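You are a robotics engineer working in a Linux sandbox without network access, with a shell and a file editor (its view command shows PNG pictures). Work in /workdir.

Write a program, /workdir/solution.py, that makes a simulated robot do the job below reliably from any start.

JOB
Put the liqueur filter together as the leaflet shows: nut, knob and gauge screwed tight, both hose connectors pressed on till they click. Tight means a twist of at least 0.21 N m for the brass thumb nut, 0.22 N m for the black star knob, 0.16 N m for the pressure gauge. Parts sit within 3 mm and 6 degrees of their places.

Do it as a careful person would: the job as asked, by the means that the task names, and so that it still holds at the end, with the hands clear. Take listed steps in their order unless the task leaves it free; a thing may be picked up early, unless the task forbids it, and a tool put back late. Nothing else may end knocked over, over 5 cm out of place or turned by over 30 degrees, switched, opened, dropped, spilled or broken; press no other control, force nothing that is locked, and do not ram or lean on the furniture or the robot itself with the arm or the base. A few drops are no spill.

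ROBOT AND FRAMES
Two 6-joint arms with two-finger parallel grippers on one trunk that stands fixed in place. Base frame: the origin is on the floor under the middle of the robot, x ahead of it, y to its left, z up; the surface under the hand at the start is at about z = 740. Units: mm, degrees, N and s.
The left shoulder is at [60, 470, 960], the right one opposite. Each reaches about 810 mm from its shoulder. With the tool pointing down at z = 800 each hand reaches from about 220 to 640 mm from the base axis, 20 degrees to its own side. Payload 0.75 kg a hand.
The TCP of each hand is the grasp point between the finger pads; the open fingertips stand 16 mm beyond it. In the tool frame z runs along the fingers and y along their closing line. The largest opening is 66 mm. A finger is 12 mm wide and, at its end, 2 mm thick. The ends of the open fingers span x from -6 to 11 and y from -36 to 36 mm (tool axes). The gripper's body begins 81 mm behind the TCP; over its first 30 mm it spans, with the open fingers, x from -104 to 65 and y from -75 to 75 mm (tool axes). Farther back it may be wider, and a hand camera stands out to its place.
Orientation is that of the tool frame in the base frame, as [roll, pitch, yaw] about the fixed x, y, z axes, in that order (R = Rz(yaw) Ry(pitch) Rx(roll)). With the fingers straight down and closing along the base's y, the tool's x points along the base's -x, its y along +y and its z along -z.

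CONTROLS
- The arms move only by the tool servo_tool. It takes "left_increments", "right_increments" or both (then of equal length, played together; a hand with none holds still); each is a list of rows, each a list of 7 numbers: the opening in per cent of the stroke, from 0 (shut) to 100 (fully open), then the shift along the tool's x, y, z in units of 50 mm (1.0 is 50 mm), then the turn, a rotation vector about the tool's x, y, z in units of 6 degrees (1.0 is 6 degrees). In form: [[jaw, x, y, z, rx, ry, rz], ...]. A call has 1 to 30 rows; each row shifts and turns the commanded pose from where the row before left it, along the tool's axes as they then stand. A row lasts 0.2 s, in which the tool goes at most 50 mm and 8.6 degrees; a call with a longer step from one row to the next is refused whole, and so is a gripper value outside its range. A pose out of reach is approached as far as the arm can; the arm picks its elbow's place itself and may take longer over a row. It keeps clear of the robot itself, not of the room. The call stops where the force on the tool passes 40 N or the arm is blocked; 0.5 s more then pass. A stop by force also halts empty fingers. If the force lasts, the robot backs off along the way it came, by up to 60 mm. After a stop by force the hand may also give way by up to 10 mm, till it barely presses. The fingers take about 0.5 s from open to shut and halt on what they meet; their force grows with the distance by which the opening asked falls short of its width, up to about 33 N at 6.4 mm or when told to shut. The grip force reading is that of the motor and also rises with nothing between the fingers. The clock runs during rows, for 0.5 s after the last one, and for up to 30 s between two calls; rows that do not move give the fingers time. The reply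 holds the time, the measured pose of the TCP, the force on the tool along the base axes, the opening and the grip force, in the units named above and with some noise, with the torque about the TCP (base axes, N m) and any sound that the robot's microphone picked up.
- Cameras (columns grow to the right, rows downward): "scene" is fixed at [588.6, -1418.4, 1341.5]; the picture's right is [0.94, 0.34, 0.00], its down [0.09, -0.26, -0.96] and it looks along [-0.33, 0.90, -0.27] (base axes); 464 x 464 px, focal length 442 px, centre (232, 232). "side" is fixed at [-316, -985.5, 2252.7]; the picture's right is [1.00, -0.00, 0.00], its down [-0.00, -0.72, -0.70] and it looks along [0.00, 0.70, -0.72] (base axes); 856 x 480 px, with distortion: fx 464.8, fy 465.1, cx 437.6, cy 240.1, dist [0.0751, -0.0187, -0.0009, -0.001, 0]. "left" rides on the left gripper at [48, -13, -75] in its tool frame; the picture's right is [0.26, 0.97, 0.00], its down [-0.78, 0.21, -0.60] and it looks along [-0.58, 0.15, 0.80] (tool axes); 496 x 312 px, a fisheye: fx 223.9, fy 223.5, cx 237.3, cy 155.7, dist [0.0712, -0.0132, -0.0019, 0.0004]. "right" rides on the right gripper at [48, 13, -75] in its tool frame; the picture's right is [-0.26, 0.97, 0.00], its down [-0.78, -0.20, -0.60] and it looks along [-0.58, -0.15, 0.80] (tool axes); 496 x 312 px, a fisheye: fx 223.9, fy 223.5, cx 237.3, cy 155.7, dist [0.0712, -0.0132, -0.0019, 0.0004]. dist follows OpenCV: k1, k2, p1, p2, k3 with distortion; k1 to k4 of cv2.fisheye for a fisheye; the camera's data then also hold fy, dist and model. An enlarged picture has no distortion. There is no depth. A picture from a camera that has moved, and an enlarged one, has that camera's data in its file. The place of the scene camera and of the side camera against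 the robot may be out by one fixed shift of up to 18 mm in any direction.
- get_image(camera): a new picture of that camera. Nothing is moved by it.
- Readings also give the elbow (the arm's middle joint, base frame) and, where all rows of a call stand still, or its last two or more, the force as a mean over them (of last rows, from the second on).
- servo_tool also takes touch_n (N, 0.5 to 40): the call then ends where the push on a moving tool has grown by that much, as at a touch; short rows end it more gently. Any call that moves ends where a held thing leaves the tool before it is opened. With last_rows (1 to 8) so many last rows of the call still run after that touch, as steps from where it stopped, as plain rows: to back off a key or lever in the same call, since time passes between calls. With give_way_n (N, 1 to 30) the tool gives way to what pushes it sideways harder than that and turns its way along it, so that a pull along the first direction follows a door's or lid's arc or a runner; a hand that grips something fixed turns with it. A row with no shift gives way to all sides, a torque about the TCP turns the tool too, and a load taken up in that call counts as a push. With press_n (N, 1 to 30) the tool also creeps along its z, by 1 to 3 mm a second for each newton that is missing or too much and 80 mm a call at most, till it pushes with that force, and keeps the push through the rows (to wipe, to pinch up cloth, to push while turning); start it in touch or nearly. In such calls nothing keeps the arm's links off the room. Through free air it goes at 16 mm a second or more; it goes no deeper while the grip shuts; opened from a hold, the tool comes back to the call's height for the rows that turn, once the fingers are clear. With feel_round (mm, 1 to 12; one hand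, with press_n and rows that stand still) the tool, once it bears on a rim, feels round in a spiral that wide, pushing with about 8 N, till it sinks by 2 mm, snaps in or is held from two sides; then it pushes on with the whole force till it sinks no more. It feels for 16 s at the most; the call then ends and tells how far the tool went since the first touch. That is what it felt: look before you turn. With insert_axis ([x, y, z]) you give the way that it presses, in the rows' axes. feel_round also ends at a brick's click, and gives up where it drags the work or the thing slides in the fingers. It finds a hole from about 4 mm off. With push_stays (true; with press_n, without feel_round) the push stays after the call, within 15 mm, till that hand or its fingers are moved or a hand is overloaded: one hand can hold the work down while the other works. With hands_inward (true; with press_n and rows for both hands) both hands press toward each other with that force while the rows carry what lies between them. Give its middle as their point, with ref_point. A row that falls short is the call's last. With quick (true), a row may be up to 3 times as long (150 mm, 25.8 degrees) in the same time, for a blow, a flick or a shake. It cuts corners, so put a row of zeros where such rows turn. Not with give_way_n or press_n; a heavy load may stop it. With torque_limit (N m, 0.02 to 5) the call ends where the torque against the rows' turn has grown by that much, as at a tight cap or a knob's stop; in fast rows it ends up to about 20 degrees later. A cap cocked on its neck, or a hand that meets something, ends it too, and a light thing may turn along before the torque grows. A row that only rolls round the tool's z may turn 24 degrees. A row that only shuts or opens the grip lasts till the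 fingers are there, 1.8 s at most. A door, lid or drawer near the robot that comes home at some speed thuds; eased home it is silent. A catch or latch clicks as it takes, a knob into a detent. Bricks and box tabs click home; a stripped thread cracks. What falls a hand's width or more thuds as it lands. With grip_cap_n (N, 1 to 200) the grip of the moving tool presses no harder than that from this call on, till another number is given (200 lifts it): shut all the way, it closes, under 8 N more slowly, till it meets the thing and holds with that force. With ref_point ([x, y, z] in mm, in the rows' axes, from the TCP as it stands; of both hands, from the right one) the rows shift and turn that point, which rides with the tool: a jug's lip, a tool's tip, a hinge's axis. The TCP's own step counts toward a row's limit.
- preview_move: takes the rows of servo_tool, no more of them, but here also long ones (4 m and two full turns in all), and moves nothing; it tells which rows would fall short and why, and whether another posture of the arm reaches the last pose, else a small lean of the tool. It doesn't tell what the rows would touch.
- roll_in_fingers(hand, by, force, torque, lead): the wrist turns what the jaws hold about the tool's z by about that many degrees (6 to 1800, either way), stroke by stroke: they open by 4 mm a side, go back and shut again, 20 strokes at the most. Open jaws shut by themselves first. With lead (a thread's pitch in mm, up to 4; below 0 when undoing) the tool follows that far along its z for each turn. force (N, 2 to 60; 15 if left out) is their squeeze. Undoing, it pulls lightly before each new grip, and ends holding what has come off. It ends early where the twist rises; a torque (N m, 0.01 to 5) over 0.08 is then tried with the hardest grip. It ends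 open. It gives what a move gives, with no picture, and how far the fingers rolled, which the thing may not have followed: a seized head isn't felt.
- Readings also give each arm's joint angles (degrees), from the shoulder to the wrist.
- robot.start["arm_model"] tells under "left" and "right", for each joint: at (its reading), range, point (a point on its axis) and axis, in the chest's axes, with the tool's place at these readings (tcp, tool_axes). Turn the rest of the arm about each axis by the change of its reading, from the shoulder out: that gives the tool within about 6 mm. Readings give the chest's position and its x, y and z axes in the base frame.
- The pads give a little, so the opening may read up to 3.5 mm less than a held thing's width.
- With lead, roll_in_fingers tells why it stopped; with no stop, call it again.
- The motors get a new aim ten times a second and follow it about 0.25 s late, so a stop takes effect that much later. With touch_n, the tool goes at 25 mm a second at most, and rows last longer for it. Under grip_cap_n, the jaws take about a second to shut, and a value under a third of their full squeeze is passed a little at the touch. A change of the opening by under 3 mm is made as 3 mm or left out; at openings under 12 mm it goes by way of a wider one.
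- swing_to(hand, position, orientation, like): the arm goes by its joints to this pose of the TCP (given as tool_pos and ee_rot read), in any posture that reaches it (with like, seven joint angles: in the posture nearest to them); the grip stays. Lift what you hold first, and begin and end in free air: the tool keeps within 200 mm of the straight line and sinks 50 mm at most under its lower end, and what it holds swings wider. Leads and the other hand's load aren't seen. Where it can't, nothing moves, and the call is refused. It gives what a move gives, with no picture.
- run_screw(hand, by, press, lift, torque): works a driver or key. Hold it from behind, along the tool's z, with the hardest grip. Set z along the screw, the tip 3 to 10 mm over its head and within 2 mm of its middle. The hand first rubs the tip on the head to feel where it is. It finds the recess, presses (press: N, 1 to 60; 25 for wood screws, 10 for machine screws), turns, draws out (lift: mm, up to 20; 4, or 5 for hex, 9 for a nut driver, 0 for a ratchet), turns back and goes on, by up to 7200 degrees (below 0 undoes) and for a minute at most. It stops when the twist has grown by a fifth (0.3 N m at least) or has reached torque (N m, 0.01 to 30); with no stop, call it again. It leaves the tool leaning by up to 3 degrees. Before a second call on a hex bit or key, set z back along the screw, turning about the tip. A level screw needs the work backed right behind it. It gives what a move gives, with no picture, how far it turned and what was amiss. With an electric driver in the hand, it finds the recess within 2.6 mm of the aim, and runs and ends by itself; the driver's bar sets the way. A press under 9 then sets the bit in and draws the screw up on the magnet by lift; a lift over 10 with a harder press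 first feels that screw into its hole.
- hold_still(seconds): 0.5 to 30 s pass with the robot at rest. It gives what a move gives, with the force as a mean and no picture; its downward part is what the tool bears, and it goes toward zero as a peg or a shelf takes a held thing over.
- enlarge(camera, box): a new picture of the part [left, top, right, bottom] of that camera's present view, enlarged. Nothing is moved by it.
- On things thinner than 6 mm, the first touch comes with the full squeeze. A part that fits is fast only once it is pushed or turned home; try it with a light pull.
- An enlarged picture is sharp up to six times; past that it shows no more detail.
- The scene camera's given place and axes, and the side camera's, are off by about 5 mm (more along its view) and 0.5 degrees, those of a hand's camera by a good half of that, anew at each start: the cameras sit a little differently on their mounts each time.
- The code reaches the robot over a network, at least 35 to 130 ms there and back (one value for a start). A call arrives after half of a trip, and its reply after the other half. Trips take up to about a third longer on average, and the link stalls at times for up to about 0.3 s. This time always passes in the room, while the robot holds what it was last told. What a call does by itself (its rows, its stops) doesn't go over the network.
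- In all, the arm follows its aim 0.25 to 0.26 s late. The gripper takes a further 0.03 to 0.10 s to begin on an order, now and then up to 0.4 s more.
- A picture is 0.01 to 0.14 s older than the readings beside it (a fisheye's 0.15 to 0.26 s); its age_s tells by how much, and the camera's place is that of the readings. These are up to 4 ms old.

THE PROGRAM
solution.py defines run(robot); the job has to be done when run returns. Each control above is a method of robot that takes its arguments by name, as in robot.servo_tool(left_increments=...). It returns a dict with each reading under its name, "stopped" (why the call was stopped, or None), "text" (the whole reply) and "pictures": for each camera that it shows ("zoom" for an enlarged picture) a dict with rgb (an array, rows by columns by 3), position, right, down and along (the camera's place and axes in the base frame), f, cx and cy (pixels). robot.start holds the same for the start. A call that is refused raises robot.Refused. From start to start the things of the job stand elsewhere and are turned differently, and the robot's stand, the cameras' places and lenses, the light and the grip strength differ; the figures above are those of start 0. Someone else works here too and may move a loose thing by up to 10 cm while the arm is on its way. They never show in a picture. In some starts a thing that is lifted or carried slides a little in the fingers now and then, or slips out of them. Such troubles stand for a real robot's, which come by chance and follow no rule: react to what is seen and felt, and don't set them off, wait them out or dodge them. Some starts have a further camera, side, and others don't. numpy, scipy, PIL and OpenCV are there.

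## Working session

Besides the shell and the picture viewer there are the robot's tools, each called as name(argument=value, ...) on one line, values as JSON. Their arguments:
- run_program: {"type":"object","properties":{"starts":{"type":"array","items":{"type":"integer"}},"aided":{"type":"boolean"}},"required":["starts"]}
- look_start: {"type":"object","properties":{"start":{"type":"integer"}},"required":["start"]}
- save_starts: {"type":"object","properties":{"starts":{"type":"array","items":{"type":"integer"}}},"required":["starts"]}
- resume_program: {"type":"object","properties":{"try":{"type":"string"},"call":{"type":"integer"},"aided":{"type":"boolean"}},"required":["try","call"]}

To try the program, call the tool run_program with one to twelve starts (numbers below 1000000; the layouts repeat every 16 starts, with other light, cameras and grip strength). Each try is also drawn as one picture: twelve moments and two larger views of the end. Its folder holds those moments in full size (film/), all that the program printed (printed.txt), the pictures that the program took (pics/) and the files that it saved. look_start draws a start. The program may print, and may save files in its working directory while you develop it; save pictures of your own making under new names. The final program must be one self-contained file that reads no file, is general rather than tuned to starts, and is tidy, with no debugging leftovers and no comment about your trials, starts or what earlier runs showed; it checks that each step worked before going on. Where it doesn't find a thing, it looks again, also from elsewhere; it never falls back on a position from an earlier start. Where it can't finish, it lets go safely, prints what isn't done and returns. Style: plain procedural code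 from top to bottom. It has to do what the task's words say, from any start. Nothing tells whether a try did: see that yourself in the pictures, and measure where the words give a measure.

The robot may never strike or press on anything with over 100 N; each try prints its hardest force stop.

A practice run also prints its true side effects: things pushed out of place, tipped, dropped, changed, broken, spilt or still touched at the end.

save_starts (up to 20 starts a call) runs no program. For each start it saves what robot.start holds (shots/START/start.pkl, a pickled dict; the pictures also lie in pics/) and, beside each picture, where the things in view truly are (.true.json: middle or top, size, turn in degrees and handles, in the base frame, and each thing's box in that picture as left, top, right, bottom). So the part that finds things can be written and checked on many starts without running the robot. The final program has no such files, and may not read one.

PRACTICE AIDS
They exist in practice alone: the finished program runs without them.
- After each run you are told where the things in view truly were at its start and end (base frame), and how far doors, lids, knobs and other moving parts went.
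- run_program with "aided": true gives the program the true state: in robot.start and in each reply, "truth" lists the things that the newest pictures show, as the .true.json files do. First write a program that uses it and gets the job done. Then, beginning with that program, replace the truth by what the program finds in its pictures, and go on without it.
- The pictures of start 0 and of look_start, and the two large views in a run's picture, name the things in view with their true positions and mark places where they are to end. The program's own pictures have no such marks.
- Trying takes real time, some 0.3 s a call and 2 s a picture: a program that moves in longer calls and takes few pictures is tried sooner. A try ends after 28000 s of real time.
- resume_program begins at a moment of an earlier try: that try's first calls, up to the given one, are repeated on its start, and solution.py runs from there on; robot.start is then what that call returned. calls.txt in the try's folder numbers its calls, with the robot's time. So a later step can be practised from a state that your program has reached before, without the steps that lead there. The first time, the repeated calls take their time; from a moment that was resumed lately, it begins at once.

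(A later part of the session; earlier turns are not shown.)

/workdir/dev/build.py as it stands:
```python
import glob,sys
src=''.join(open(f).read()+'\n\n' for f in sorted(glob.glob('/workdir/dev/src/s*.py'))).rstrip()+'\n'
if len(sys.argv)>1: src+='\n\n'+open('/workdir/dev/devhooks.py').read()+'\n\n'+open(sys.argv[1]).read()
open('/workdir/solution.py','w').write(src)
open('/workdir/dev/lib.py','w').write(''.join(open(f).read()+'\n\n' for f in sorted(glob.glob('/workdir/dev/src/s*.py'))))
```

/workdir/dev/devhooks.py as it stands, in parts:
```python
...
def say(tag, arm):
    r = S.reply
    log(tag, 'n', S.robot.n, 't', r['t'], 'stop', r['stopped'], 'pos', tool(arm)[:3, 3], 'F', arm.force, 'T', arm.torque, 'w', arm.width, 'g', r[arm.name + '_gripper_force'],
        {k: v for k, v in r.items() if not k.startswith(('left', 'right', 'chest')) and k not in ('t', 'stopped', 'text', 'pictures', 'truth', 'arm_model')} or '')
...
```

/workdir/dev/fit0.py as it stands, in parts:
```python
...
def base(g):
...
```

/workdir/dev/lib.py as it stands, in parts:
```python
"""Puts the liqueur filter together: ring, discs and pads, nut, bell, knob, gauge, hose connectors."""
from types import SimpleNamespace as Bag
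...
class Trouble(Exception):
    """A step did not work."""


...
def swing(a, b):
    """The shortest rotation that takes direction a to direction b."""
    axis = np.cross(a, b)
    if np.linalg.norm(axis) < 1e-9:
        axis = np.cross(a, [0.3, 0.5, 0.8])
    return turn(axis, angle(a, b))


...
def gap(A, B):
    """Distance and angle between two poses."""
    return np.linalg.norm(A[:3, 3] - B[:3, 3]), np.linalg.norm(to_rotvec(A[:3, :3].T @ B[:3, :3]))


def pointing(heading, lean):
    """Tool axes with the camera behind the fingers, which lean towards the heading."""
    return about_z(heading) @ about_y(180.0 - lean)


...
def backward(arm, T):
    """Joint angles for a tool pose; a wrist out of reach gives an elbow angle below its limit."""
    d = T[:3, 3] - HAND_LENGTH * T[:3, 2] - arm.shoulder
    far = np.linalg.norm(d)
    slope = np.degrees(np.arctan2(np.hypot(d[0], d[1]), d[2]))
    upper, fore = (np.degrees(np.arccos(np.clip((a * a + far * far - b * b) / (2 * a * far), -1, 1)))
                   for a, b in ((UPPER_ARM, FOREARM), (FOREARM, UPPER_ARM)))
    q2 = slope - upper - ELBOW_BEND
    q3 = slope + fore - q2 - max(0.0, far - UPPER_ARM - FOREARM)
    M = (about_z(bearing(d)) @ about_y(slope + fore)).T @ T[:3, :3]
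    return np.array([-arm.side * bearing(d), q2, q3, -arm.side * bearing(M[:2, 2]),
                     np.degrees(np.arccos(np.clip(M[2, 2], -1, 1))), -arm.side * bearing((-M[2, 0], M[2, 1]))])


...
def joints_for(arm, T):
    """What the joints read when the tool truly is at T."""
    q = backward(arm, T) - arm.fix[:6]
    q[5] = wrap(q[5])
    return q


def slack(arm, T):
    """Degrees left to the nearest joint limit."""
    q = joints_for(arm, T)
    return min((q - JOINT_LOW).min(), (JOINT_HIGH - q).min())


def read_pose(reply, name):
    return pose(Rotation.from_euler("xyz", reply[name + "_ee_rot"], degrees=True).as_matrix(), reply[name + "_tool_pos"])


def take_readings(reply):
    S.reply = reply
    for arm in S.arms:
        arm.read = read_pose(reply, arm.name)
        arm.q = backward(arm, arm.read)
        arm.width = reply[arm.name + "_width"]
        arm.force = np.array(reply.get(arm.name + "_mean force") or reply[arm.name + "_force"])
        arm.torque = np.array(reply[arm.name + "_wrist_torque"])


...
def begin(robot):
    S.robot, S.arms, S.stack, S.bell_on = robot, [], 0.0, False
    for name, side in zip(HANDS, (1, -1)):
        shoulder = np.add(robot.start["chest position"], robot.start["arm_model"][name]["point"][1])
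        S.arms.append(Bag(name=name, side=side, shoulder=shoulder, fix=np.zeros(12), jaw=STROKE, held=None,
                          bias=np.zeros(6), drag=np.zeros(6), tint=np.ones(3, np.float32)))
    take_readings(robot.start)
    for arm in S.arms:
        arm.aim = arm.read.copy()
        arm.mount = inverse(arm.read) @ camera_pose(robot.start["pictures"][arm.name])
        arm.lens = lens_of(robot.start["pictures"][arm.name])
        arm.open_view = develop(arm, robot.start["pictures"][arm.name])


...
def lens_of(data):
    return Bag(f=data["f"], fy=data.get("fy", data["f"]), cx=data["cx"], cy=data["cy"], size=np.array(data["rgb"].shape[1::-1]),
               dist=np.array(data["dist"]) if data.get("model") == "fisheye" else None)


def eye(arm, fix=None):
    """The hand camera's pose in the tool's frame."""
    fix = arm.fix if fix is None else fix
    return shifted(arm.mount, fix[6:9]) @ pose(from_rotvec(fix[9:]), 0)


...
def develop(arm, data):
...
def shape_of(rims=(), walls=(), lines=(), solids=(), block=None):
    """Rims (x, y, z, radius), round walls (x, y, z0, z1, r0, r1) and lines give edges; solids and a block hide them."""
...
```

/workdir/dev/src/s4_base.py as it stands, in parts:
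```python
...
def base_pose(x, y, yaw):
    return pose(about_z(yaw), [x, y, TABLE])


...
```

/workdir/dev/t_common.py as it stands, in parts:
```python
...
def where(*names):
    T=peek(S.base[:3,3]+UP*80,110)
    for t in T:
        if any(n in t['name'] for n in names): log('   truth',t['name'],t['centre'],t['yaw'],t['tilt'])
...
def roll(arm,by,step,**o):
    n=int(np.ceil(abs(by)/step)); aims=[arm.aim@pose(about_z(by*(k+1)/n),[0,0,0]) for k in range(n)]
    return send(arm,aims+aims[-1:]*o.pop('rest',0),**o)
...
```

View /workdir/dev/v.png

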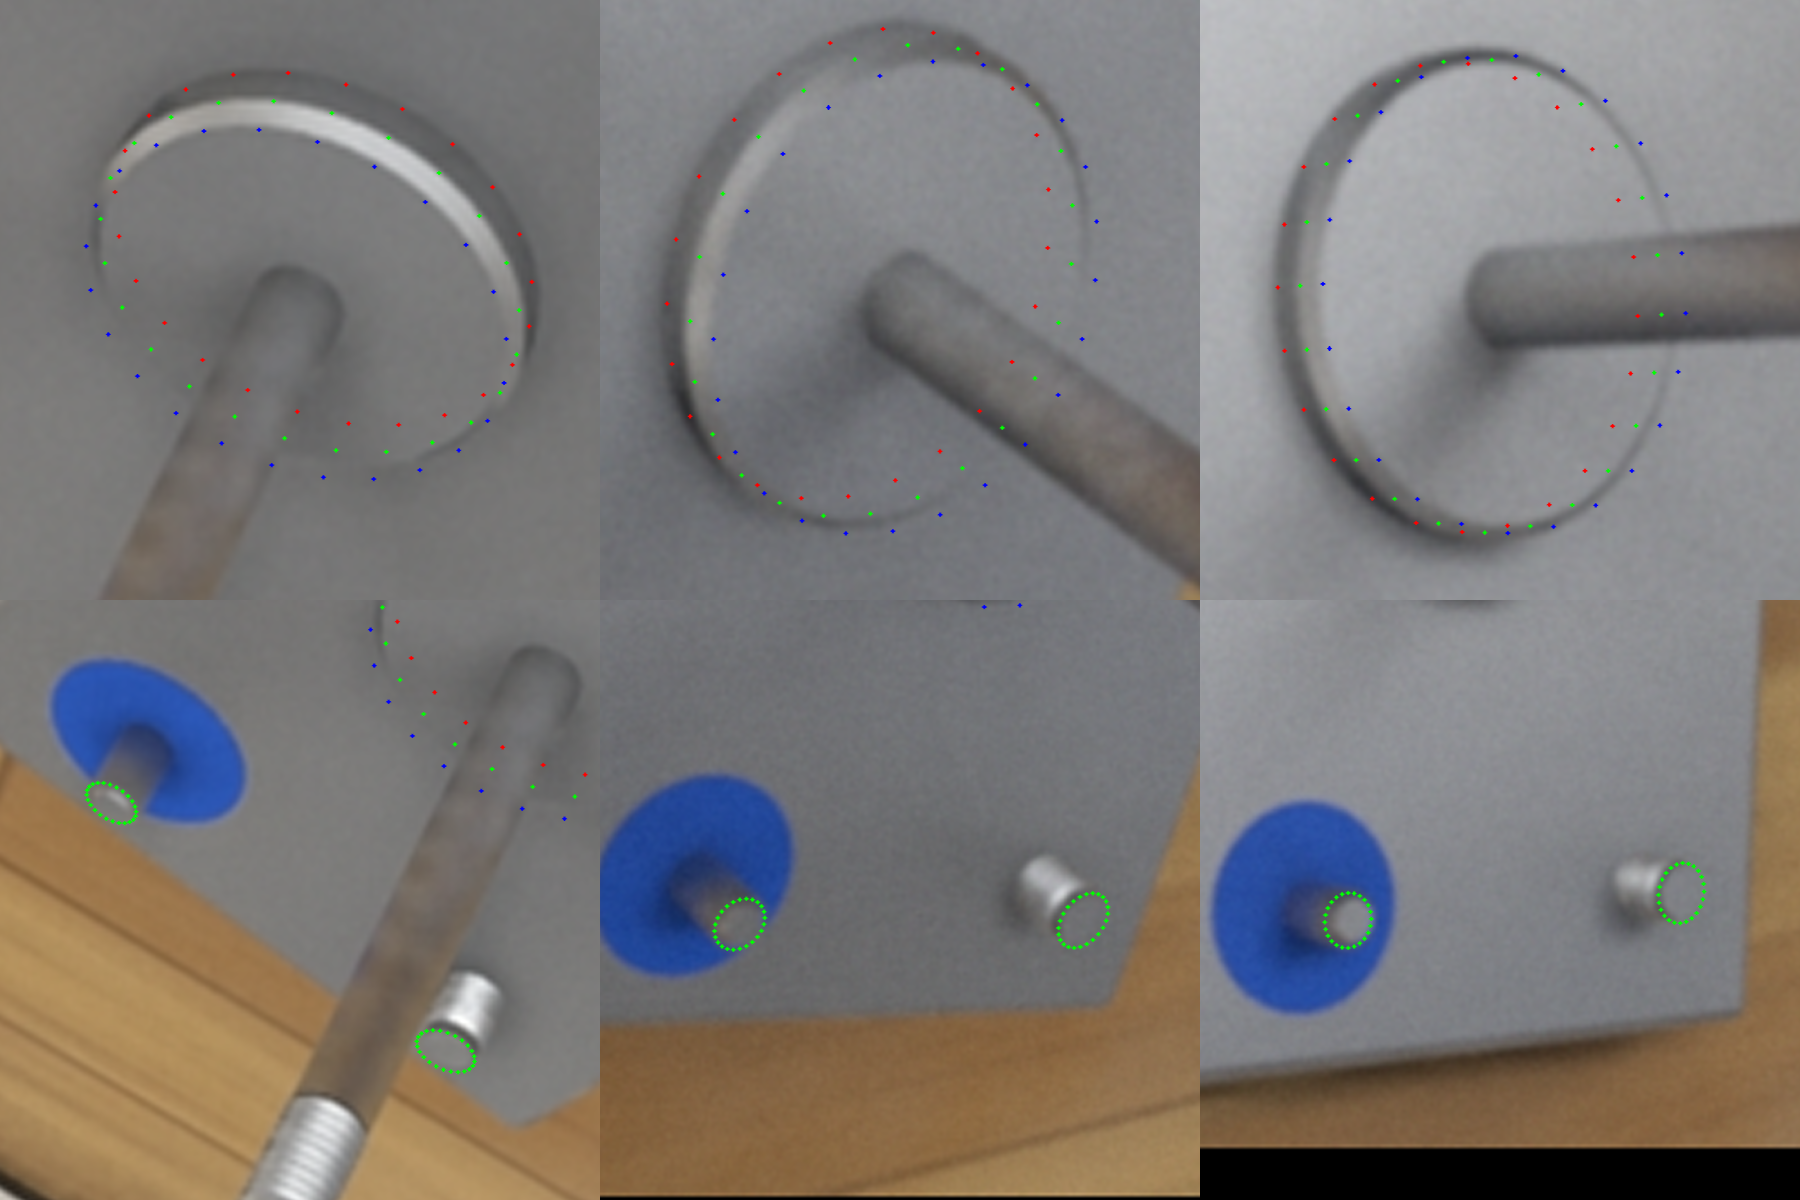

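```bash
cd /workdir
cat > dev/src/s1_core.py <<'EOF'
"""Puts the liqueur filter together: ring, discs and pads, nut, bell, knob, gauge, hose connectors."""
from types import SimpleNamespace as Bag

import cv2
import numpy as np
from scipy.spatial.transform import Rotation

HANDS = ("left", "right")
UP = np.array([0.0, 0.0, 1.0])
STROKE = 66.0
UPPER_ARM, ELBOW_BEND, FOREARM, HAND_LENGTH = 305.94, 11.31, 300.0, 199.8
JOINT_LOW = np.array([-170.0, -100.0, 23.0, -135.0, 14.0, -170.0])
JOINT_HIGH = np.array([170.0, 67.0, 170.0, 135.0, 122.0, 170.0])
FRICTION = np.array([0.27, 0.65, 0.38, 0.12, 0.1, 0.3])

# Sections (x from, x to, y from, y to, z) through a finger, y counted outward from its pad.
FINGER = [[(-3.5, 7.5, 0, 2, 16), (-27, 30, 0, 20, -47)], [(-27, 30, 0, 20, -47), (-20, 22, 0, 22, -81)]]

TABLE = 740.0
PLATE, BOSS, SHOULDER, ROD_TOP = 24.0, 31.7, 117.0, 158.0
NIPPLE = {"red": (-67.0, -28.4), "blue": (67.0, -28.4)}
STUD = (66.6, 32.2)
STEEL = np.array([0.99, 0.99, 1.02])

S = Bag()


class Trouble(Exception):
    """A step did not work."""


# ---------------------------------------------------------------- geometry

def length(v):
    return np.linalg.norm(v, axis=-1)


def unit(v):
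    v = np.asarray(v, float)
    return v / (length(v)[..., None] + 1e-12)


def from_rotvec(degrees):
    return cv2.Rodrigues(np.radians(np.asarray(degrees, float)))[0]


def to_rotvec(R):
    return Rotation.from_matrix(R).as_rotvec(degrees=True)


def plane_turn(degrees, i, j):
    c, s = np.cos(np.radians(degrees)), np.sin(np.radians(degrees))
    R = np.zeros(np.shape(c) + (3, 3))
    R[..., i, i], R[..., j, j], R[..., i, j], R[..., j, i], R[..., 3 - i - j, 3 - i - j] = c, c, -s, s, 1
    return R


def about_y(degrees):
    return plane_turn(degrees, 2, 0)


def about_z(degrees):
    return plane_turn(degrees, 0, 1)


def angle(a, b):
    return np.degrees(np.arctan2(length(np.cross(a, b)), np.dot(a, b)))


def bearing(v):
    return np.degrees(np.arctan2(v[..., 1], v[..., 0]))


def wrap(degrees):
    return (degrees + 180.0) % 360.0 - 180.0


def swing(a, b):
    """The shortest rotation that takes direction a to direction b."""
    axis = np.cross(a, b)
    if length(axis) < 1e-9:
        axis = np.cross(a, [0.3, 0.5, 0.8])
    return from_rotvec(unit(axis) * angle(a, b))


def pose(R, p):
    T = np.zeros(np.broadcast_shapes(np.shape(R)[:-2], np.shape(p)[:-1]) + (4, 4))
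    T[..., :3, :3], T[..., :3, 3], T[..., 3, 3] = R, p, 1
    return T


def upright(p):
    return pose(np.eye(3), p)


def inverse(T):
    R = T[..., :3, :3].swapaxes(-1, -2)
    return pose(R, -(R @ T[..., :3, 3:])[..., 0])


def carry(T, points):
    points = np.asarray(points, float)
    return points @ T[..., :3, :3].swapaxes(-1, -2) + (T[..., None, :3, 3] if T.ndim > 2 and points.ndim > 1 else T[..., :3, 3])


def shifted(T, by):
    return pose(T[..., :3, :3], T[..., :3, 3] + by)


def backed(T, by):
    """A tool pose drawn back along the fingers."""
    return shifted(T, -by * T[..., :3, 2])


def turned(T, R, centre):
    return pose(R @ T[:3, :3], centre + R @ (T[:3, 3] - centre))


def between(A, B, share):
    R = A[:3, :3] @ from_rotvec(share * to_rotvec(A[:3, :3].T @ B[:3, :3]))
    return pose(R, A[:3, 3] + share * (B[:3, 3] - A[:3, 3]))


def gap(A, B):
    """Distance and angle between two poses."""
    return length(A[:3, 3] - B[:3, 3]), np.degrees(np.arccos(np.clip(((A[:3, :3] * B[:3, :3]).sum() - 1) / 2, -1, 1)))


def pointing(heading, lean):
    """Tool axes with the camera behind the fingers, which lean towards the heading."""
    return about_z(heading) @ about_y(180.0 - lean)


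def circle(radius, z, count):
    a = np.linspace(0, 2 * np.pi, int(count), endpoint=False)
    return np.c_[radius * np.cos(a), radius * np.sin(a), 0 * a + z]


# ---------------------------------------------------------------- the arms

def forward(arm, q):
    R = about_z(-arm.side * q[..., 0]) @ about_y(q[..., 1])
    p = arm.shoulder + R @ [60.0, 0.0, 300.0]
    R = R @ about_y(q[..., 2])
    p = p + FOREARM * R[..., 2]
    R = R @ about_z(-arm.side * q[..., 3]) @ about_y(q[..., 4]) @ about_z(-arm.side * q[..., 5])
    return pose(R, p + HAND_LENGTH * R[..., 2])


def backward(arm, T):
    """Joint angles for a tool pose; a wrist out of reach gives an elbow angle below its limit."""
    d = T[..., :3, 3] - HAND_LENGTH * T[..., :3, 2] - arm.shoulder
    far = length(d)
    slope = np.degrees(np.arctan2(length(d[..., :2]), d[..., 2]))
    upper, fore = (np.degrees(np.arccos(np.clip((a * a + far * far - b * b) / (2 * a * far), -1, 1)))
                   for a, b in ((UPPER_ARM, FOREARM), (FOREARM, UPPER_ARM)))
    q2 = slope - upper - ELBOW_BEND
    q3 = slope + fore - q2 - np.maximum(0.0, far - UPPER_ARM - FOREARM)
    M = (about_z(bearing(d)) @ about_y(slope + fore)).swapaxes(-1, -2) @ T[..., :3, :3]
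    return np.stack([-arm.side * bearing(d), q2, q3, -arm.side * bearing(M[..., 2]),
                     np.degrees(np.arccos(np.clip(M[..., 2, 2], -1, 1))), -arm.side * bearing(M[..., 2, :] * [-1, 1, 0])], -1)


def joints_for(arm, T):
    """What the joints read when the tool truly is at T."""
    q = backward(arm, T) - arm.fix[:6]
    q[..., 5] = wrap(q[..., 5])
    return q


def slack(q):
    """Degrees left to the nearest joint limit."""
    return np.minimum(q - JOINT_LOW, JOINT_HIGH - q).min(-1)


def strain(q):
    """How awkward a posture is: without end beyond the joints' limits."""
    near = np.stack([(42 - q[..., 2]) / 12, (30 - q[..., 4]) / 10, (q[..., 4] - 108) / 10, (abs(q[..., 3]) - 30) / 70,
                     (abs(q[..., 5]) - 60) / 150, (abs(q[..., 5]) - 155) / 10], -1)
    return np.where(slack(q) > 0, (np.maximum(near, 0) ** 2).sum(-1), np.inf)


def read_pose(reply, name):
    return pose(Rotation.from_euler("xyz", reply[name + "_ee_rot"], degrees=True).as_matrix(), reply[name + "_tool_pos"])


def take_readings(reply):
    S.reply = reply
    for arm in S.arms:
        arm.read = read_pose(reply, arm.name)
        arm.q = backward(arm, arm.read)
        arm.width = reply[arm.name + "_width"]
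        arm.squeeze = reply[arm.name + "_gripper_force"]
        arm.force = np.array(reply.get(arm.name + "_mean force") or reply[arm.name + "_force"])
        arm.torque = np.array(reply[arm.name + "_wrist_torque"])


def other(arm):
    return S.arms[arm is S.arms[0]]


def tool(arm):
    return forward(arm, arm.q + arm.fix[:6])


def camera_pose(picture):
    u, _, vt = np.linalg.svd(np.array([picture["right"], picture["down"], picture["along"]]).T)
    return pose(u @ vt, picture["position"])


def begin(robot):
    S.robot, S.arms, S.stack, S.bell_on, S.base, S.boards, S.parts = robot, [], 0.0, False, None, [], []
    for name, side in zip(HANDS, (1, -1)):
        shoulder = np.add(robot.start["chest position"], robot.start["arm_model"][name]["point"][1])
        S.arms.append(Bag(name=name, side=side, shoulder=shoulder, fix=np.zeros(12), jaw=STROKE, held=None,
                          bias=np.zeros(6), drag=np.zeros(6), tint=np.ones(3, np.float32)))
    take_readings(robot.start)
    for arm in S.arms:
        arm.aim = arm.read.copy()
        arm.mount = inverse(arm.read) @ camera_pose(robot.start["pictures"][arm.name])
        arm.lens = lens_of(robot.start["pictures"][arm.name])
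        arm.open_view = develop(arm, robot.start["pictures"][arm.name])
EOF
cat > dev/src/s6_plan.py <<'EOF'
# ---------------------------------------------------------------- room to move

def surface(bulk):
    """Points all over a stack of round sections (z0, z1, radius)."""
    rings = [circle(r, z, 3 + r) for z0, z1, r in bulk for z in np.linspace(z0, z1, int(2 + (z1 - z0) / 7))]
    return np.vstack(rings + [circle(r / 2, z1, 5) for _, z1, r in bulk if r > 9])


def surroundings(without=None):
    """What the hands have to keep off: points on the parts and the base's pins, and flat blocks (pose, half sizes, top)."""
    points = [carry(part.T, surface(part.kind.bulk)) for part in S.parts if part is not without and part.T is not None]
    blocks = [(upright([910, 0, TABLE]), 240, 900, 130)]
    for board in S.boards:
        blocks.append((board.T, *board.half, BOARD))
        points += [carry(board.T, surface([(BOARD, BOARD + 9, 3.5)]) + [x, y, 0]) for x, y in board.pegs]
    if S.base is None:
        blocks.append((upright([450, 0, TABLE]), 260, 900, ROD_TOP + 5))
    else:
        blocks.append((S.base, 90, 57.5, PLATE))
        points.append(carry(S.base, surface([(PLATE + 5, BOSS, 22), (BOSS, SHOULDER, 4.8), (SHOULDER, ROD_TOP, 2.7)])))
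        points += [carry(S.base, surface([(PLATE + 4, PLATE + 12, 4.7)]) + [x, y, 0]) for x, y in (STUD, *NIPPLE.values())]
    return Bag(points=np.vstack(points + [np.zeros((0, 3))]), blocks=blocks)


def outside(*overs):
    """Distance from a box, given by how far a point lies beyond each pair of its faces."""
    return np.sqrt(sum(np.maximum(over, 0) ** 2 for over in overs)) + np.minimum(np.maximum.reduce(overs), 0)


def off_hand(arm, p, inner, outer):
    """Distance of points (tool frame) from the hand, with the fingers anywhere between two openings."""
    x, y, z = p[..., 0], abs(p[..., 1]), p[..., 2]
    back = 16 - z
    finger = outside(abs(back - 48) - 48, 0.94 * (abs(x - 2) - np.clip(6 + 0.365 * back, 6, 30)),
                     np.maximum(inner / 2 - y, 0.96 * (y - outer / 2 - np.clip(2.5 + 0.28 * back, 2.5, 22))))
    rail = outside(abs(x) - 21, y - 75, abs(z + 94) - 13)
    wrist = outside(abs(x + 10) - 45, y - 35, abs(z + 175) - 70)
    camera = length(p - np.float32([53, -14.5 * arm.side, -82])) - 12.5
    stalk = outside(abs(x - 35) - 15, y - 18, abs(z + 92) - 6)
    dummy = outside(abs(0.906 * (x + 87.4) - 0.423 * (z + 115)) - 21, y - 21, abs(0.423 * (x + 87.4) + 0.906 * (z + 115)) - 12)
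    return np.minimum.reduce([finger, rail, wrist, camera, stalk, dummy])


def hand_points(arm, inner, outer):
    """Points along the hand's edges."""
    points = [[2 + a * min(6 + 0.365 * back, 30), b * y, 16 - back] for back in (0, 4, 9, 15, 24, 40, 63)
              for y in (inner / 2, outer / 2 + 2.5 + 0.28 * back) for a in (1, -1) for b in (1, -1)]
    points += [[x, y, z] for x in (21, -21) for y in (-75, -38, 0, 38, 75) for z in (-81, -107)]
    points += [[x, y, z] for x, z in ((-101.5, -96), (-111.5, -117), (35, -150), (35, -235), (-45, -235)) for y in (-21, 21)]
    return np.vstack([points, [53, -14.5 * arm.side, -82] + 12.5 * unit([[1, 0, 0], [1, 0, 0.5], [1, 0, 1], [0.5, 0, 1], [0, 0, 1]])])


def off_blocks(room, p):
    gaps = [p[..., 2] - TABLE]
    for T, half_x, half_y, top in room.blocks:
        local = (p - T[:3, 3]) @ T[:3, :3]
        gaps.append(outside(abs(local[..., 0]) - half_x, abs(local[..., 1]) - half_y, local[..., 2] - top))
    return np.minimum.reduce(gaps)


def clearance(arm, room, poses, inner, outer):
    """The least gap around the hand at each pose. Fingertips may come closer to a flat top than the rest."""
    edges = hand_points(arm, inner, outer)
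    gaps = (off_blocks(room, carry(poses, edges)) + np.clip(edges[:, 2] / 8 + 1, -4, 3)).min(-1)
    centres = backed(poses, 70)[:, :3, 3]
    low, high = centres.min(0) - 150, centres.max(0) + 150
    near = room.points[((room.points > low) & (room.points < high)).all(1)]
    if len(near):
        gaps = np.minimum(gaps, off_hand(arm, carry(inverse(poses), near).astype(np.float32), inner, outer).min(-1))
    return gaps


def path_cost(arm, room, path, inner, outer, least=4.0):
    """Rates several candidate paths at once; path holds one stack of poses for each of their stations."""
    joints = [joints_for(arm, poses) for poses in path]
    cost = np.max([strain(q) for q in joints], axis=0) + np.where(np.ptp(joints, axis=0)[:, 3:].max(1) > 60, np.inf, 0)
    gaps = np.full(len(cost), np.inf)
    for poses in path:
        live = np.isfinite(cost) & (gaps >= least)
        if live.any():
            gaps[live] = np.minimum(gaps[live], clearance(arm, room, poses[live], inner, outer))
    return np.where(gaps >= least, cost + (np.maximum(11 - gaps, 0) / 4.5) ** 2, np.inf)


# ---------------------------------------------------------------- choosing grips

HEADINGS = np.arange(0.0, 360.0, 7.5)


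def grips(kind):
    """Ways to hold a part, best first. G is the part's pose in the tool's frame."""
    found = []
    for arm in S.arms:
        for z, width, aside, steepest, cost in kind.holds:
            for lean in np.arange(-steepest, steepest + 1, 5.0):
                R = pointing(0, lean)
                G = inverse(pose(R, [0, 0, z] - R @ [2, aside * arm.side, 12]))
                found.append(Bag(arm=arm, G=G, lean=lean, width=width, opening=min(width + 24, STROKE),
                                 cost=cost + (lean / 22) ** 2 + 0.02 * max(lean, 0)))
    return sorted(found, key=lambda grip: grip.cost)


def around(T, G, headings=HEADINGS):
    """Tool poses that hold a round part at T, from all sides."""
    return T @ pose(about_z(headings), 0) @ inverse(G)


def best_of(poses, cost):
    k = int(np.argmin(cost))
    return Bag(T=poses[k], cost=cost[k]) if np.isfinite(cost[k]) else None


def way_to_take(part, T, grip, room):
    headings = HEADINGS
    if part.kind is KNOB:
        headings = (60 * np.arange(6)[:, None] + [-8, 0, 8]).ravel()
    poses = around(T, grip.G, headings)
    path = [poses, backed(poses, 12), backed(poses, 30), backed(poses, LOOK), shifted(poses, 20 * UP), shifted(poses, 55 * UP)]
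    cost = path_cost(grip.arm, room, path, grip.width - 2, grip.opening)
    return best_of(poses, cost + (poses[:, 2, 1] / 0.25) ** 2)


def way_to_put(T, rise, grip, G, room, headings=HEADINGS):
    """The best way to lower a held part to T from that far above, let go of it and come back up."""
    poses = around(T, G, headings)
    path = [shifted(poses, up * UP) for up in np.linspace(0, rise, int(2 + rise / 14))]
    return best_of(poses, path_cost(grip.arm, room, path, grip.width - 2, min(grip.width + LET_GO, STROKE)))


def way_to_fit(part, grip, G, room):
    """As way_to_put, at the part's place on the base; a part on the rod may be let go above its place."""
    x, y, z = part.place
    for drop in np.arange(part.kind.drop[0], max(part.kind.drop[0], min(part.kind.drop[1], 103 - z)) + 1, 6.0):
        way = way_to_put(S.base @ upright([x, y, z + drop]), part.hover - z - drop, grip, G, room)
        if way and (way.cost < 3 or drop + 6 > min(part.kind.drop[1], 103 - z)):
            way.drop, way.cost = drop, way.cost + drop / 60
            return way
    return None


def turning_arc(arm, room, T, G, width):
    """The longest run of headings over which the hand can turn a part at T."""
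    headings = np.arange(0.0, 360.0, 3.0)
    poses = around(T, G, headings)
    cost = path_cost(arm, room, [poses, shifted(poses, -4 * UP), shifted(poses, 15 * UP)], width - 2, width + 9, 3.0)
    q = joints_for(arm, poses)
    linked = np.isfinite(cost + np.roll(cost, 1)) & (abs(q - np.roll(q, 1, 0)).max(1) < 12)
    best, run = (0, 0), 0
    for k in range(2 * len(headings)):
        run = min(run + 1, len(headings) - 1) if linked[k % len(headings)] else 0
        best = max(best, (run, k))
    return 3.0 * best[1] - 3.0 * best[0], 3.0 * best[1]
EOF
cat > dev/src/s5_parts.py <<'EOF'
# ---------------------------------------------------------------- the loose parts

BOARD, LOOK, LET_GO = 9.0, 65.0, 9.0


def lathe(rims, walls, solids):
    """A round part's edges: rims (z, radius), walls (z0, z1, r0, r1) and solids (z0, z1, radius)."""
    return shape_of([(0, 0, *rim) for rim in rims], [(0, 0, *wall) for wall in walls], (), [(0, 0, *s) for s in solids])


def knob_shape():
    shape = lathe((), (), [(5.7, 18.0, 17.4), (18.0, 21.0, 14.7)])
    lobes = 1 + 0.05 * np.cos(np.radians(36 * np.arange(60)))
    rims = [circle(r * lobes, z, 60) for z, r in ((5.7, 18.3), (18.0, 18.3), (21.0, 15.5))]
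    shape.points = np.vstack(rims)
    shape.tangents = np.vstack([unit(np.roll(rim, -1, 0) - np.roll(rim, 1, 0)) for rim in rims])
    return shape


# bulk: round sections (z0, z1, radius); holds: (height, width, offset from the axis, steepest lean, cost);
# drop: the least and the most by which it is let go above its place.
RING = Bag(shape=lathe([(7.5, 30), (8, 24.4), (0.5, 24)], [], []), bulk=[(0, 8, 30)], drop=(7, 7),
           holds=[(z, 6, side * 27, 50, cost) for z, cost in ((6.5, 0), (8.0, 0.5), (9.5, 2)) for side in (1, -1)])
DISC = Bag(shape=lathe([(9.8, 21.9), (0.3, 21.9), (10, 6.4)], [(1, 9, 22, 22)], [(0, 9.8, 21.8)]), bulk=[(0, 10, 22)], drop=(2, 70),
           holds=[(6.5, 44, 0, 50, 0), (8.0, 44, 0, 50, 0.5), (9.5, 44, 0, 50, 2)])
NUT = Bag(shape=lathe([(13, 15.7), (13, 6.4), (0.7, 16)], [(1, 12, 16, 16)], [(0, 12.8, 15.7)]), bulk=[(0, 13, 16)], drop=(4, 4),
          holds=[(7.5, 32, 0, 50, 0), (10.0, 32, 0, 50, 0.5)])
BELL = Bag(shape=lathe([(111, 14), (111, 3.5), (96, 14), (90.7, 28.7), (0, 28.6)], [(96, 111, 14, 14), (0, 90, 28.6, 28.6)],
                       [(90, 111, 14), (0, 92.5, 28.5)]), bulk=[(0, 92, 28.6), (92, 111, 14)], drop=(0, 0),
           holds=[(103.0, 28, 0, 30, 0), (105.5, 28, 0, 60, 0.5)])
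KNOB = Bag(shape=knob_shape(), bulk=[(0, 6, 13), (6, 21, 19)], drop=(4, 4), holds=[(12.0, 35.5, 0, 50, 0), (15.0, 35.5, 0, 50, 0.5)])
GAUGE = Bag(shape=lathe([(32, 18.1), (31.2, 19.8), (15.4, 20), (0, 10)], [(15.4, 30, 20, 20), (0, 15, 10, 10)],
                        [(15.4, 31.2, 19.9), (0, 15.4, 10)]), bulk=[(0, 15, 10), (15, 32, 20)], drop=(4, 4),
            holds=[(23.0, 40, 0, 60, 0), (27.0, 40, 0, 60, 0.5)])
PLUG = Bag(shape=lathe([(0, 10.9), (0, 7.1), (22, 8), (45, 4.0), (45, 2.9)],
                       [(0, 19, 10.9, 10.9), (19, 22, 10.9, 8), (24, 31, 5.3, 4.1), (31, 38, 5.3, 4.1), (38, 45, 5.3, 4.1)],
                       [(0, 19, 10.9), (19, 22, 8), (22, 45, 4.1)]), bulk=[(0, 20, 11), (20, 45, 5)], drop=(0, 0),
           holds=[(9.0, 22, 0, 65, 0), (13.0, 22, 0, 65, 0.5)])


def list_parts():
    """The parts in the leaflet's order, each with its place on the base and the height from which it goes on."""
    rows = [("red seal ring", RING, "red", (0, 0, PLATE), ROD_TOP + 12)]
    for k, colour in enumerate(("sky", "brown", "sky", "yellow", "sky", "white", "sky")):
        name = "blue spacer disc" if colour == "sky" else colour + " filter pad"
        rows.append((name, DISC, colour, (0, 0, BOSS + 10 * k), ROD_TOP + 12))
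    rows += [("brass thumb nut", NUT, "brass", (0, 0, BOSS + 70), ROD_TOP + 12),
             ("clear filter bell", BELL, "grey", (0, 0, PLATE + 8), ROD_TOP + 12),
             ("black star knob", KNOB, "black", (0, 0, PLATE + 119), ROD_TOP + 12),
             ("pressure gauge", GAUGE, "brass", (*STUD, PLATE), PLATE + 35)]
    rows += [(colour + " hose connector", PLUG, colour, (*NIPPLE[colour], PLATE), PLATE + 35) for colour in NIPPLE]
    return [Bag(name=name, kind=kind, colour=colour, place=np.array(place, float), hover=hover, T=None, fitted=False)
            for name, kind, colour, place, hover in rows]
EOF
sed -i 's/^def slack_old//' dev/src/s4_base.py; python3 dev/build.py; cd dev; cat > world.py <<'EOF'
from off import *
import json,glob
def things(s):
    seen={}
    for f in glob.glob(f'/workdir/shots/{s}/pics/*.true.json'):
        for t in json.load(open(f))['things']: seen[(t['name'],tuple(t['centre']))]=t
    return list(seen.values())
def setup(s,seed=0):
    rng=np.random.default_rng(seed)
    S.arms=[Bag(name=n,side=d,shoulder=np.array([60,470.*d,960]),fix=np.zeros(12),held=None) for n,d in zip(HANDS,(1,-1))]
    th=things(s); B=[t for t in th if t['name']=='filter base'][0]; S.base=base_pose(*B['centre'][:2],B['yaw']); S.parts=list_parts()
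    S.boards=[Bag(T=upright([*t['centre'][:2],TABLE]),half=(125,t['size'][0]/2),pegs=[]) for t in th if 'board' in t['name']]
    for p in S.parts:
        c=[t for t in th if t['name']==p.name]
        if not c: continue
        t=c[0]; th.remove(t); a=rng.uniform(0,360)
        if 0<t['tilt']<60 and S.boards:
            b=min(S.boards,key=lambda b:abs(b.T[1,3]-t['centre'][1])); d=np.array(t['centre'][:2])-b.T[:2,3]; k=np.argmax(abs(d)-b.half); a=bearing(np.sign(d)*np.eye(2)[k])
        R=about_z(a)@about_y(t['tilt']); p.T=pose(R,t['centre']-R[:,2]*p.kind.bulk[-1][1]/2)
EOF
cat > b5.py <<'EOF'
from world import *
import time
for s in range(16):
    setup(s); t=time.time(); out=''
    for p in S.parts:
        p.T=S.base@upright(p.place)
        if p.kind in (NUT,KNOB,GAUGE):
            room=surroundings(p); res=[]
            for arm in S.arms:
                for lean in range(-50,51,5):
                    z,w=p.kind.holds[-1][:2]; R=pointing(0,lean); G=inverse(pose(R,[0,0,z]-R@[0,0,12]))
                    a,b=turning_arc(arm,room,shifted(p.T,3*UP),G,w); res.append((b-a,arm.name[0],lean))
            good=[r for r in res if r[0]>=36]
            first=min(good,key=lambda r:(abs(r[2]),-r[0])) if good else None
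            out+=f' | {p.name.split()[-1]} {first} max {max(res)}'
    print(s,[int(length((carry(S.base,[*STUD,0])-a.shoulder)[:2])) for a in S.arms],out,round(time.time()-t,1))
EOF
python3 b5.py
```

```text
Traceback (most recent call last):
  File "/workdir/dev/b5.py", line 7, in <module>
    if p.kind in (NUT,KNOB,GAUGE):
       ^^^^^^^^^^^^^^^^^^^^^^^^^^
ValueError: operands could not be broadcast together with shapes (105,3) (186,3) 
```

```bash
cd /workdir && python3 - <<'EOF'
import re
p='dev/src/s5_parts.py'; s=open(p).read()
for k in 'RING DISC NUT BELL KNOB GAUGE PLUG'.split(): s=s.replace(k+' = Bag(',k+' = Bag(name="%s", '%k.lower())
open(p,'w').write(s)
EOF
python3 dev/build.py; cd dev; python3 b5.py
```

```text
0 [566, 752]  | nut (336.0, 'l', 0) max (342.0, 'l', -10) | knob (336.0, 'l', 0) max (342.0, 'l', -15) | gauge (75.0, 'l', 10) max (75.0, 'l', 10) 1.1
1 [684, 560]  | nut (336.0, 'r', 0) max (348.0, 'r', -25) | knob (336.0, 'r', 0) max (345.0, 'r', -25) | gauge (90.0, 'r', -10) max (90.0, 'r', -10) 0.9
2 [587, 635]  | nut (336.0, 'l', 0) max (345.0, 'l', -20) | knob (336.0, 'l', 0) max (342.0, 'l', -15) | gauge (48.0, 'r', 20) max (75.0, 'r', 35) 1.0
3 [676, 650]  | nut (336.0, 'r', 0) max (336.0, 'r', 0) | knob (336.0, 'r', 0) max (336.0, 'r', 0) | gauge (39.0, 'l', -40) max (42.0, 'l', 45) 0.6
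4 [707, 549]  | nut (339.0, 'r', 0) max (339.0, 'r', 0) | knob (141.0, 'r', 5) max (168.0, 'r', 40) | gauge (102.0, 'r', 10) max (135.0, 'r', 20) 1.0
5 [754, 403]  | nut (336.0, 'r', 0) max (348.0, 'r', -25) | knob (336.0, 'r', 0) max (348.0, 'r', -30) | gauge (102.0, 'r', 10) max (138.0, 'r', 20) 1.3
6 [606, 634]  | nut (339.0, 'r', 0) max (339.0, 'r', 5) | knob (339.0, 'r', 0) max (339.0, 'r', 0) | gauge (39.0, 'l', 20) max (63.0, 'l', 40) 0.9
7 [493, 642]  | nut (339.0, 'l', 0) max (339.0, 'l', 0) | knob (339.0, 'l', 0) max (339.0, 'l', 5) | gauge (102.0, 'l', 10) max (153.0, 'l', 25) 1.3
8 [589, 504]  | nut (336.0, 'r', 0) max (345.0, 'r', -20) | knob (336.0, 'r', 0) max (342.0, 'r', -15) | gauge (102.0, 'l', 10) max (153.0, 'r', 25) 1.3
9 [604, 612]  | nut (336.0, 'l', 0) max (342.0, 'l', -10) | knob (336.0, 'l', 0) max (342.0, 'l', -10) | gauge (54.0, 'r', 10) max (102.0, 'r', 35) 1.0
10 [542, 624]  | nut (336.0, 'l', 0) max (336.0, 'l', 5) | knob (336.0, 'l', 0) max (336.0, 'l', 0) | gauge (102.0, 'l', 10) max (132.0, 'l', 20) 1.1
11 [606, 539]  | nut (96.0, 'r', 5) max (150.0, 'r', 15) | knob (99.0, 'r', 10) max (153.0, 'r', 40) | gauge (102.0, 'r', 10) max (165.0, 'r', 30) 1.1
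12 [591, 506]  | nut (336.0, 'r', 0) max (339.0, 'r', -5) | knob (336.0, 'r', 0) max (339.0, 'r', -5) | gauge (102.0, 'r', 10) max (153.0, 'r', 25) 1.3
13 [524, 533]  | nut (336.0, 'l', 0) max (339.0, 'l', -5) | knob (336.0, 'l', 0) max (336.0, 'r', 0) | gauge (102.0, 'l', 10) max (153.0, 'l', 25) 1.7
14 [536, 564]  | nut (339.0, 'l', 0) max (339.0, 'l', 5) | knob (339.0, 'l', 0) max (339.0, 'l', 0) | gauge (102.0, 'l', 10) max (138.0, 'l', 20) 1.4
15 [569, 469]  | nut (336.0, 'l', 0) max (342.0, 'r', -10) | knob (336.0, 'l', 0) max (342.0, 'r', -10) | gauge (102.0, 'r', 10) max (153.0, 'r', 25) 1.8
```

```bash
cd /workdir && cat >> dev/src/s6_plan.py <<'EOF'


def cheapest(options, *legs):
    """The grip for which all legs together cost least, with the way for each leg."""
    best = None
    for grip in options:
        ways, cost = [], grip.cost
        for leg in legs:
            if best and cost >= best.cost:
                break
            ways.append(leg(grip))
            cost += ways[-1].cost if ways[-1] else np.inf
            if not ways[-1]:
                break
        if cost < (best.cost if best else np.inf):
            best = Bag(grip=grip, ways=ways, cost=cost)
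    return best


def remembered(leg):
    known = {}
    return lambda grip: known[id(grip)] if id(grip) in known else known.setdefault(id(grip), leg(grip))


def free_spots(part, room):
    """Flat, open places on the table or a board, the handiest for both arms first."""
    spots = np.array([[x, y, TABLE] for x in np.arange(275.0, 600, 15) for y in np.arange(-450.0, 451, 15)])
    radius = max(r for _, _, r in part.kind.bulk)
    space = np.full(len(spots), 90.0)
    for T, half_x, half_y, top in room.blocks:
        local = (spots - T[:3, 3]) @ T[:3, :3]
        beyond = outside(abs(local[:, 0]) - half_x, abs(local[:, 1]) - half_y)
        if top == BOARD:
            spots[beyond < 0, 2] += BOARD
            beyond = np.where(abs(beyond) > radius + 8, 40 + abs(beyond), 0)
        space = np.minimum(space, beyond)
    space = np.minimum(space, length(spots[:, None, :2] - room.points[::3, :2]).min(1))
    reach = np.max([length(spots[:, :2] - arm.shoulder[:2]) for arm in S.arms], axis=0)
    cost = np.where(space > radius + 22, reach - 2 * space, np.inf)
    chosen = []
    for k in np.argsort(cost):
        if np.isfinite(cost[k]) and all(length(spots[k] - spot) > 70 for spot in chosen):
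            chosen.append(spots[k])
    return chosen[:7]


def plan_carry(part, shunned=()):
    """How to take a part and where to bring it: to its place, or to a spot from where another grip gets it there."""
    room, options = surroundings(part), grips(part.kind)
    take = remembered(lambda grip: way_to_take(part, part.T, grip, room))
    fit_on = remembered(lambda grip: way_to_fit(part, grip, grip.G, room))
    firsts = [grip for grip in options if (grip.arm.name, grip.lean) not in shunned]
    best = cheapest(firsts, take, fit_on)
    if best:
        best.stop = None
        if best.cost < DETOUR + 3:
            return best
    stops = [upright(spot) for spot in free_spots(part, room)]
    if angle(part.T[:3, 2], UP) > 60 and not best:
        radius = max(r for _, _, r in part.kind.bulk)
        stops += [pose(about_z(way) @ about_y(90), stop[:3, 3] + radius * UP) @ upright([0, 0, -part.kind.bulk[0][1] / 2])
                  for stop in stops[:3] for way in range(0, 360, 45)]
    for k, stop in enumerate(stops):
        if best and (best.stop is not None and k > 2 or best.cost < DETOUR):
            break
        first = cheapest(firsts, take, lambda grip: way_to_put(stop, 40, grip, grip.G, room))
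        second = first and cheapest(options, fit_on, lambda grip: way_to_take(part, stop, grip, room))
        if second and (not best or first.cost + second.cost + DETOUR < best.cost):
            best = Bag(grip=first.grip, ways=first.ways, cost=first.cost + second.cost + DETOUR, stop=stop)
    if not best:
        raise Trouble("no way was found to take it and bring it to its place")
    return best
EOF
sed -i 's/^HEADINGS = np.arange(0.0, 360.0, 7.5)/HEADINGS = np.arange(0.0, 360.0, 7.5)\nDETOUR = 9.0/' dev/src/s6_plan.py
python3 dev/build.py; cd dev; cat > b6.py <<'EOF'
from world import *
import time
for s in range(16):
    setup(s,int(sys.argv[1])); t=time.time(); out=''
    for p in S.parts:
        if p.T is None: out+=' ?'
        else:
          for k in range(3):
            try: b=plan_carry(p)
            except Trouble: out+=f' {p.kind.name}:NONE'; break
            out+=(f' {p.kind.name[:2]}:' if k==0 else '>')+f'{b.grip.arm.name[0].upper()}{b.grip.lean:.0f}'+('~' if b.stop is not None and b.stop[2,2]<.5 else '')
            if b.stop is None: out+=f'({b.cost:.0f})'; break
            p.T=b.stop
        p.T=S.base@upright(p.place)
    print(s,out,round(time.time()-t))
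EOF
python3 b6.py 0
```

```text
0  ring:NONE di:L0(3) di:L0(1) di:L-20(4) di:L-10(1) di:L-10(0) di:L-10(0) di:L-10(0) nu:R-35(5) be:L-40(5) kn:R-35(4) ga:L-30(2) pl:R-30(5) plug:NONE 5
1  ring:NONE di:L-40(8) di:R-20(4) di:R-30(5) di:L-40(8) di:L-40(8) di:L-40(8) di:R-10(3) nu:R0(1) be:R0(0) kn:R0(0) ga:R50(7) pl:R-30(4) pl:R65(13) 8
2  ring:NONE di:L0(3) di:L-5(1) di:L0(2) di:L-10(3) di:L-10(3) di:L-10(3) di:L-15(1) nu:R-25(3) be:R-35(4) kn:R25(2) ga:R-20(1) pl:R-40(6) pl:R-55(9) 6
3  ring:NONE di:L30(5) di:L30(5) di:L30(5) di:L-30(5) di:L-30(5) di:L-30(5) di:L-30(5) nu:R5(1) be:R15(1) kn:R5(0) ga:R5>L-30(2) pl:R-40(7) pl:R45(7) 7
4  ring:NONE di:L20(2) di:L20(2) di:L30(6) di:L20(2) di:L20(2) di:L-30(5) di:L20(2) nu:R5(2) bell:NONE kn:R10(1) ga:R10(0) pl:R-35(5) pl:R45(8) 6
5  ring:NONE di:L-40(5) di:R20(2) di:R25(2) di:L-40(4) di:L-40(4) di:L-40(7) di:R-10(0) nu:R0(1) be:R0(0) kn:R0(0) ga:R10(0) pl:R-45(8) plug:NONE 7
6  ring:NONE di:L10(3) di:L20(2) di:L10(1) di:L10(1) di:L10(1) di:L10(3) di:L10(1) nu:R-5(1) be:R-25(3) kn:R5(0) ga:R-50(6) plug:NONE plug:NONE 6
7  ring:NONE di:L0(3) di:L0(2) di:L-20(3) di:L-10(3) di:L-10(3) di:L-10(3) di:L-10(3) nu:R5(1) be:R15(1) kn:R5(0) ga:R-50(6) pl:R-45(10) pl:R60(12) 5
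8  ring:NONE di:L-25(5) di:R-20(4) di:L30(5) di:L-30(5) di:L-25(3) di:L-25(3) di:R-10(1) nu:R0(1) be:R0(0) kn:R0(0) ga:R-5(0) pl:R-30(4) pl:R50(8) 6
9  ring:NONE di:L0(3) di:L0(2) di:L-20(3) di:L-10(3) di:L-10(3) di:L-10(3) di:L-10(3) nu:L15(2) be:R30(3) kn:R-25(2) ga:R10(0) pl:R-45(7) pl:R-40(6) 6
10  ring:NONE di:L-20(1) di:L-5(1) di:L-20(3) di:L-10(1) di:L-10(1) di:L-10(3) di:L-10(1) nu:R-35(6) be:R-45(5) kn:R-35(4) ga:R20(1) pl:R-30>L-15(3) pl:R-40(7) 7
11  ring:NONE di:L-20(2) di:L-20(4) di:L15(4) di:L-15(4) di:L-15(4) di:L-15(4) di:L-15(4) nu:R10(1) bell:NONE kn:R-15(1) ga:R-5(0) pl:R-45(7) pl:R-50(8) 7
12  ring:NONE di:L-20(2) di:L-20(4) di:L15(4) di:L-15(4) di:L-15(4) di:L-20(2) di:L-15(4) nu:R0(1) be:R10(0) kn:R0(0) ga:R-5(0) pl:R-30(4) pl:R65(13) 8
13  ring:NONE di:L0(3) di:L0(2) di:L0(2) di:L-10(2) di:L-10(3) di:L-10(3) di:L10(2) nu:R5(1) be:R15(1) kn:R5(0) ga:R-5(0) pl:R-30(4) pl:R-50(8) 6
14  ring:NONE di:L0(3) di:L0(2) di:L5(2) di:L-10(3) di:L-10(3) di:L-10(3) di:L-10(3) nu:R15(2) bell:NONE kn:R15(1) ga:R-5(0) pl:R-40(5) pl:R50(9) 6
15  ring:NONE di:L-20(2) di:L5(1) di:L10(1) di:L-10(1) di:L-10(1) di:L-10(1) di:L-10(1) nu:R0(1) be:R5(0) kn:R0(0) ga:R-5(0) pl:R-50(10) pl:R-35(7) 6
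```

```bash
cd /workdir/dev; cat > b7.py <<'EOF'
from world import *
def diag(s,idx,seed=0):
    setup(s,seed)
    for p in S.parts[:idx]: p.T=S.base@upright(p.place)
    p=S.parts[idx]; room=surroundings(p); G=grips(p.kind)
    f=lambda leg:{a.name[0]:sorted({int(g.lean) for g in G if g.arm is a and leg(g)}) for a in S.arms}
    print(s,p.name,p.T[:3,3],p.T[:3,2],'\n  take',f(lambda g:way_to_take(p,p.T,g,room)),'\n  fit',f(lambda g:way_to_fit(p,g,g.G,room)))
    return p,room,G
if __name__=='__main__':
  p,room,G=diag(0,0)
  for drop in (7,9,11):
    print(drop,[(int(g.lean),round(float(clearance(g.arm,room,around(S.base@upright([0,0,24+drop]),g.G),4,13).max()),1)) for g in sorted(G,key=lambda g:g.lean) if g.arm is S.arms[0] and abs(g.G[2,3]-12-6.5*np.cos(np.radians(g.lean)))<.1 and abs(g.lean)>=20 and g.G[1,3]>0])
  for s,i in ((0,13),(4,9),(5,13),(6,12),(6,13),(11,9),(14,9)): diag(s,i)
EOF
python3 b7.py
```

```text
0 red seal ring [324.   447.37 744.05] [0.   0.16 0.99] 
  take {'l': [-50, -45, -40, -35, -30, -25, -20, -15, -10, -5, 0, 5, 10, 15, 20, 25, 30, 35, 40, 45, 50], 'r': []} 
  fit {'l': [], 'r': []}
7 [(-50, 0.1), (-45, 0.4), (-40, 0.6), (-35, 0.8), (-30, 0.0), (-25, -2.8), (-20, -5.0), (20, -5.0), (25, -2.8), (30, 0.0), (35, 0.8), (40, 0.6), (45, 0.4), (50, 0.1)]
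9 [(-50, 1.8), (-45, 2.0), (-40, 2.3), (-35, 2.5), (-30, 0.2), (-25, -3.0), (-20, -4.8), (20, -4.8), (25, -3.0), (30, 0.2), (35, 2.5), (40, 2.3), (45, 2.0), (50, 1.8)]
11 [(-50, 3.5), (-45, 3.7), (-40, 3.8), (-35, 3.3), (-30, 0.3), (-25, -2.9), (-20, -5.1), (20, -5.1), (25, -2.9), (30, 0.3), (35, 3.3), (40, 3.8), (45, 3.7), (50, 3.5)]
0 blue hose connector [ 536.   -128.71  760.  ] [0.98 0.21 0.  ] 
  take {'l': [], 'r': []} 
  fit {'l': [], 'r': [-50, -45, -40, -35, 35, 40, 45, 50, 55, 60, 65]}
4 clear filter bell [494.05 -63.98 768.  ] [ 0.92 -0.4   0.  ] 
  take {'l': [], 'r': []} 
  fit {'l': [-60, -55, -50, -45, -40, -35, -30, -25, 30, 35, 40, 45, 50, 55, 60], 'r': [-60, -55, -50, -45, -40, -35, -30, -25, -20, -15, 15, 20, 25, 30, 35, 40, 45, 50, 55, 60]}
5 blue hose connector [ 532.   -278.71  751.  ] [0.98 0.21 0.  ] 
  take {'l': [], 'r': []} 
  fit {'l': [-55, -50, -45, -40, -35, -30, 30, 35, 40, 45, 50, 55, 60, 65], 'r': [-55, -50, -45, -40, -35, -30, -25, -20, -15, -10, -5, 0, 10, 15, 20, 25, 30, 35, 40, 45, 50, 55, 60, 65]}
6 red hose connector [ 560.05 -115.56  750.26] [ 0.62 -0.77  0.12] 
  take {'l': [], 'r': []} 
  fit {'l': [-55, -50, -45, -40, -35, -30, -25, -20, -15, -10, -5, 0, 10, 15, 20, 25, 30, 35, 40, 45, 50, 55, 60, 65], 'r': [-55, -50, -45, -40, -35, -30, -25, -20, -15, -10, -5, 10, 15, 20, 25, 30, 35, 40, 45, 50, 55, 60, 65]}
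6 blue hose connector [ 478.16 -137.68  750.26] [0.97 0.21 0.12] 
  take {'l': [], 'r': []} 
  fit {'l': [], 'r': [-50, -45, -40, -35, -30, -25, -20, -15, -10, -5, 0, 10, 15, 20, 25, 30, 35, 40, 45, 50, 55, 60, 65]}
11 clear filter bell [537.05 -30.98 769.  ] [ 0.92 -0.4   0.  ] 
  take {'l': [], 'r': []} 
  fit {'l': [-60, -55, -50, -45, -40, -35, -30, -25, 25, 30, 35, 40, 45, 50, 55, 60], 'r': [-60, -55, -50, -45, -40, -35, -30, -25, -20, 20, 25, 30, 35, 40, 45, 50, 55, 60]}
14 clear filter bell [573.05 -65.98 768.  ] [ 0.92 -0.4   0.  ] 
  take {'l': [], 'r': []} 
  fit {'l': [-60, -55, -50, -45, -40, -35, -30, -25, -20, -15, -10, 10, 15, 20, 25, 30, 35, 40, 45, 50, 55, 60], 'r': [-60, -55, -50, -45, -40, -35, -30, -25, -20, 25, 30, 35, 40, 45, 50, 55, 60]}
```

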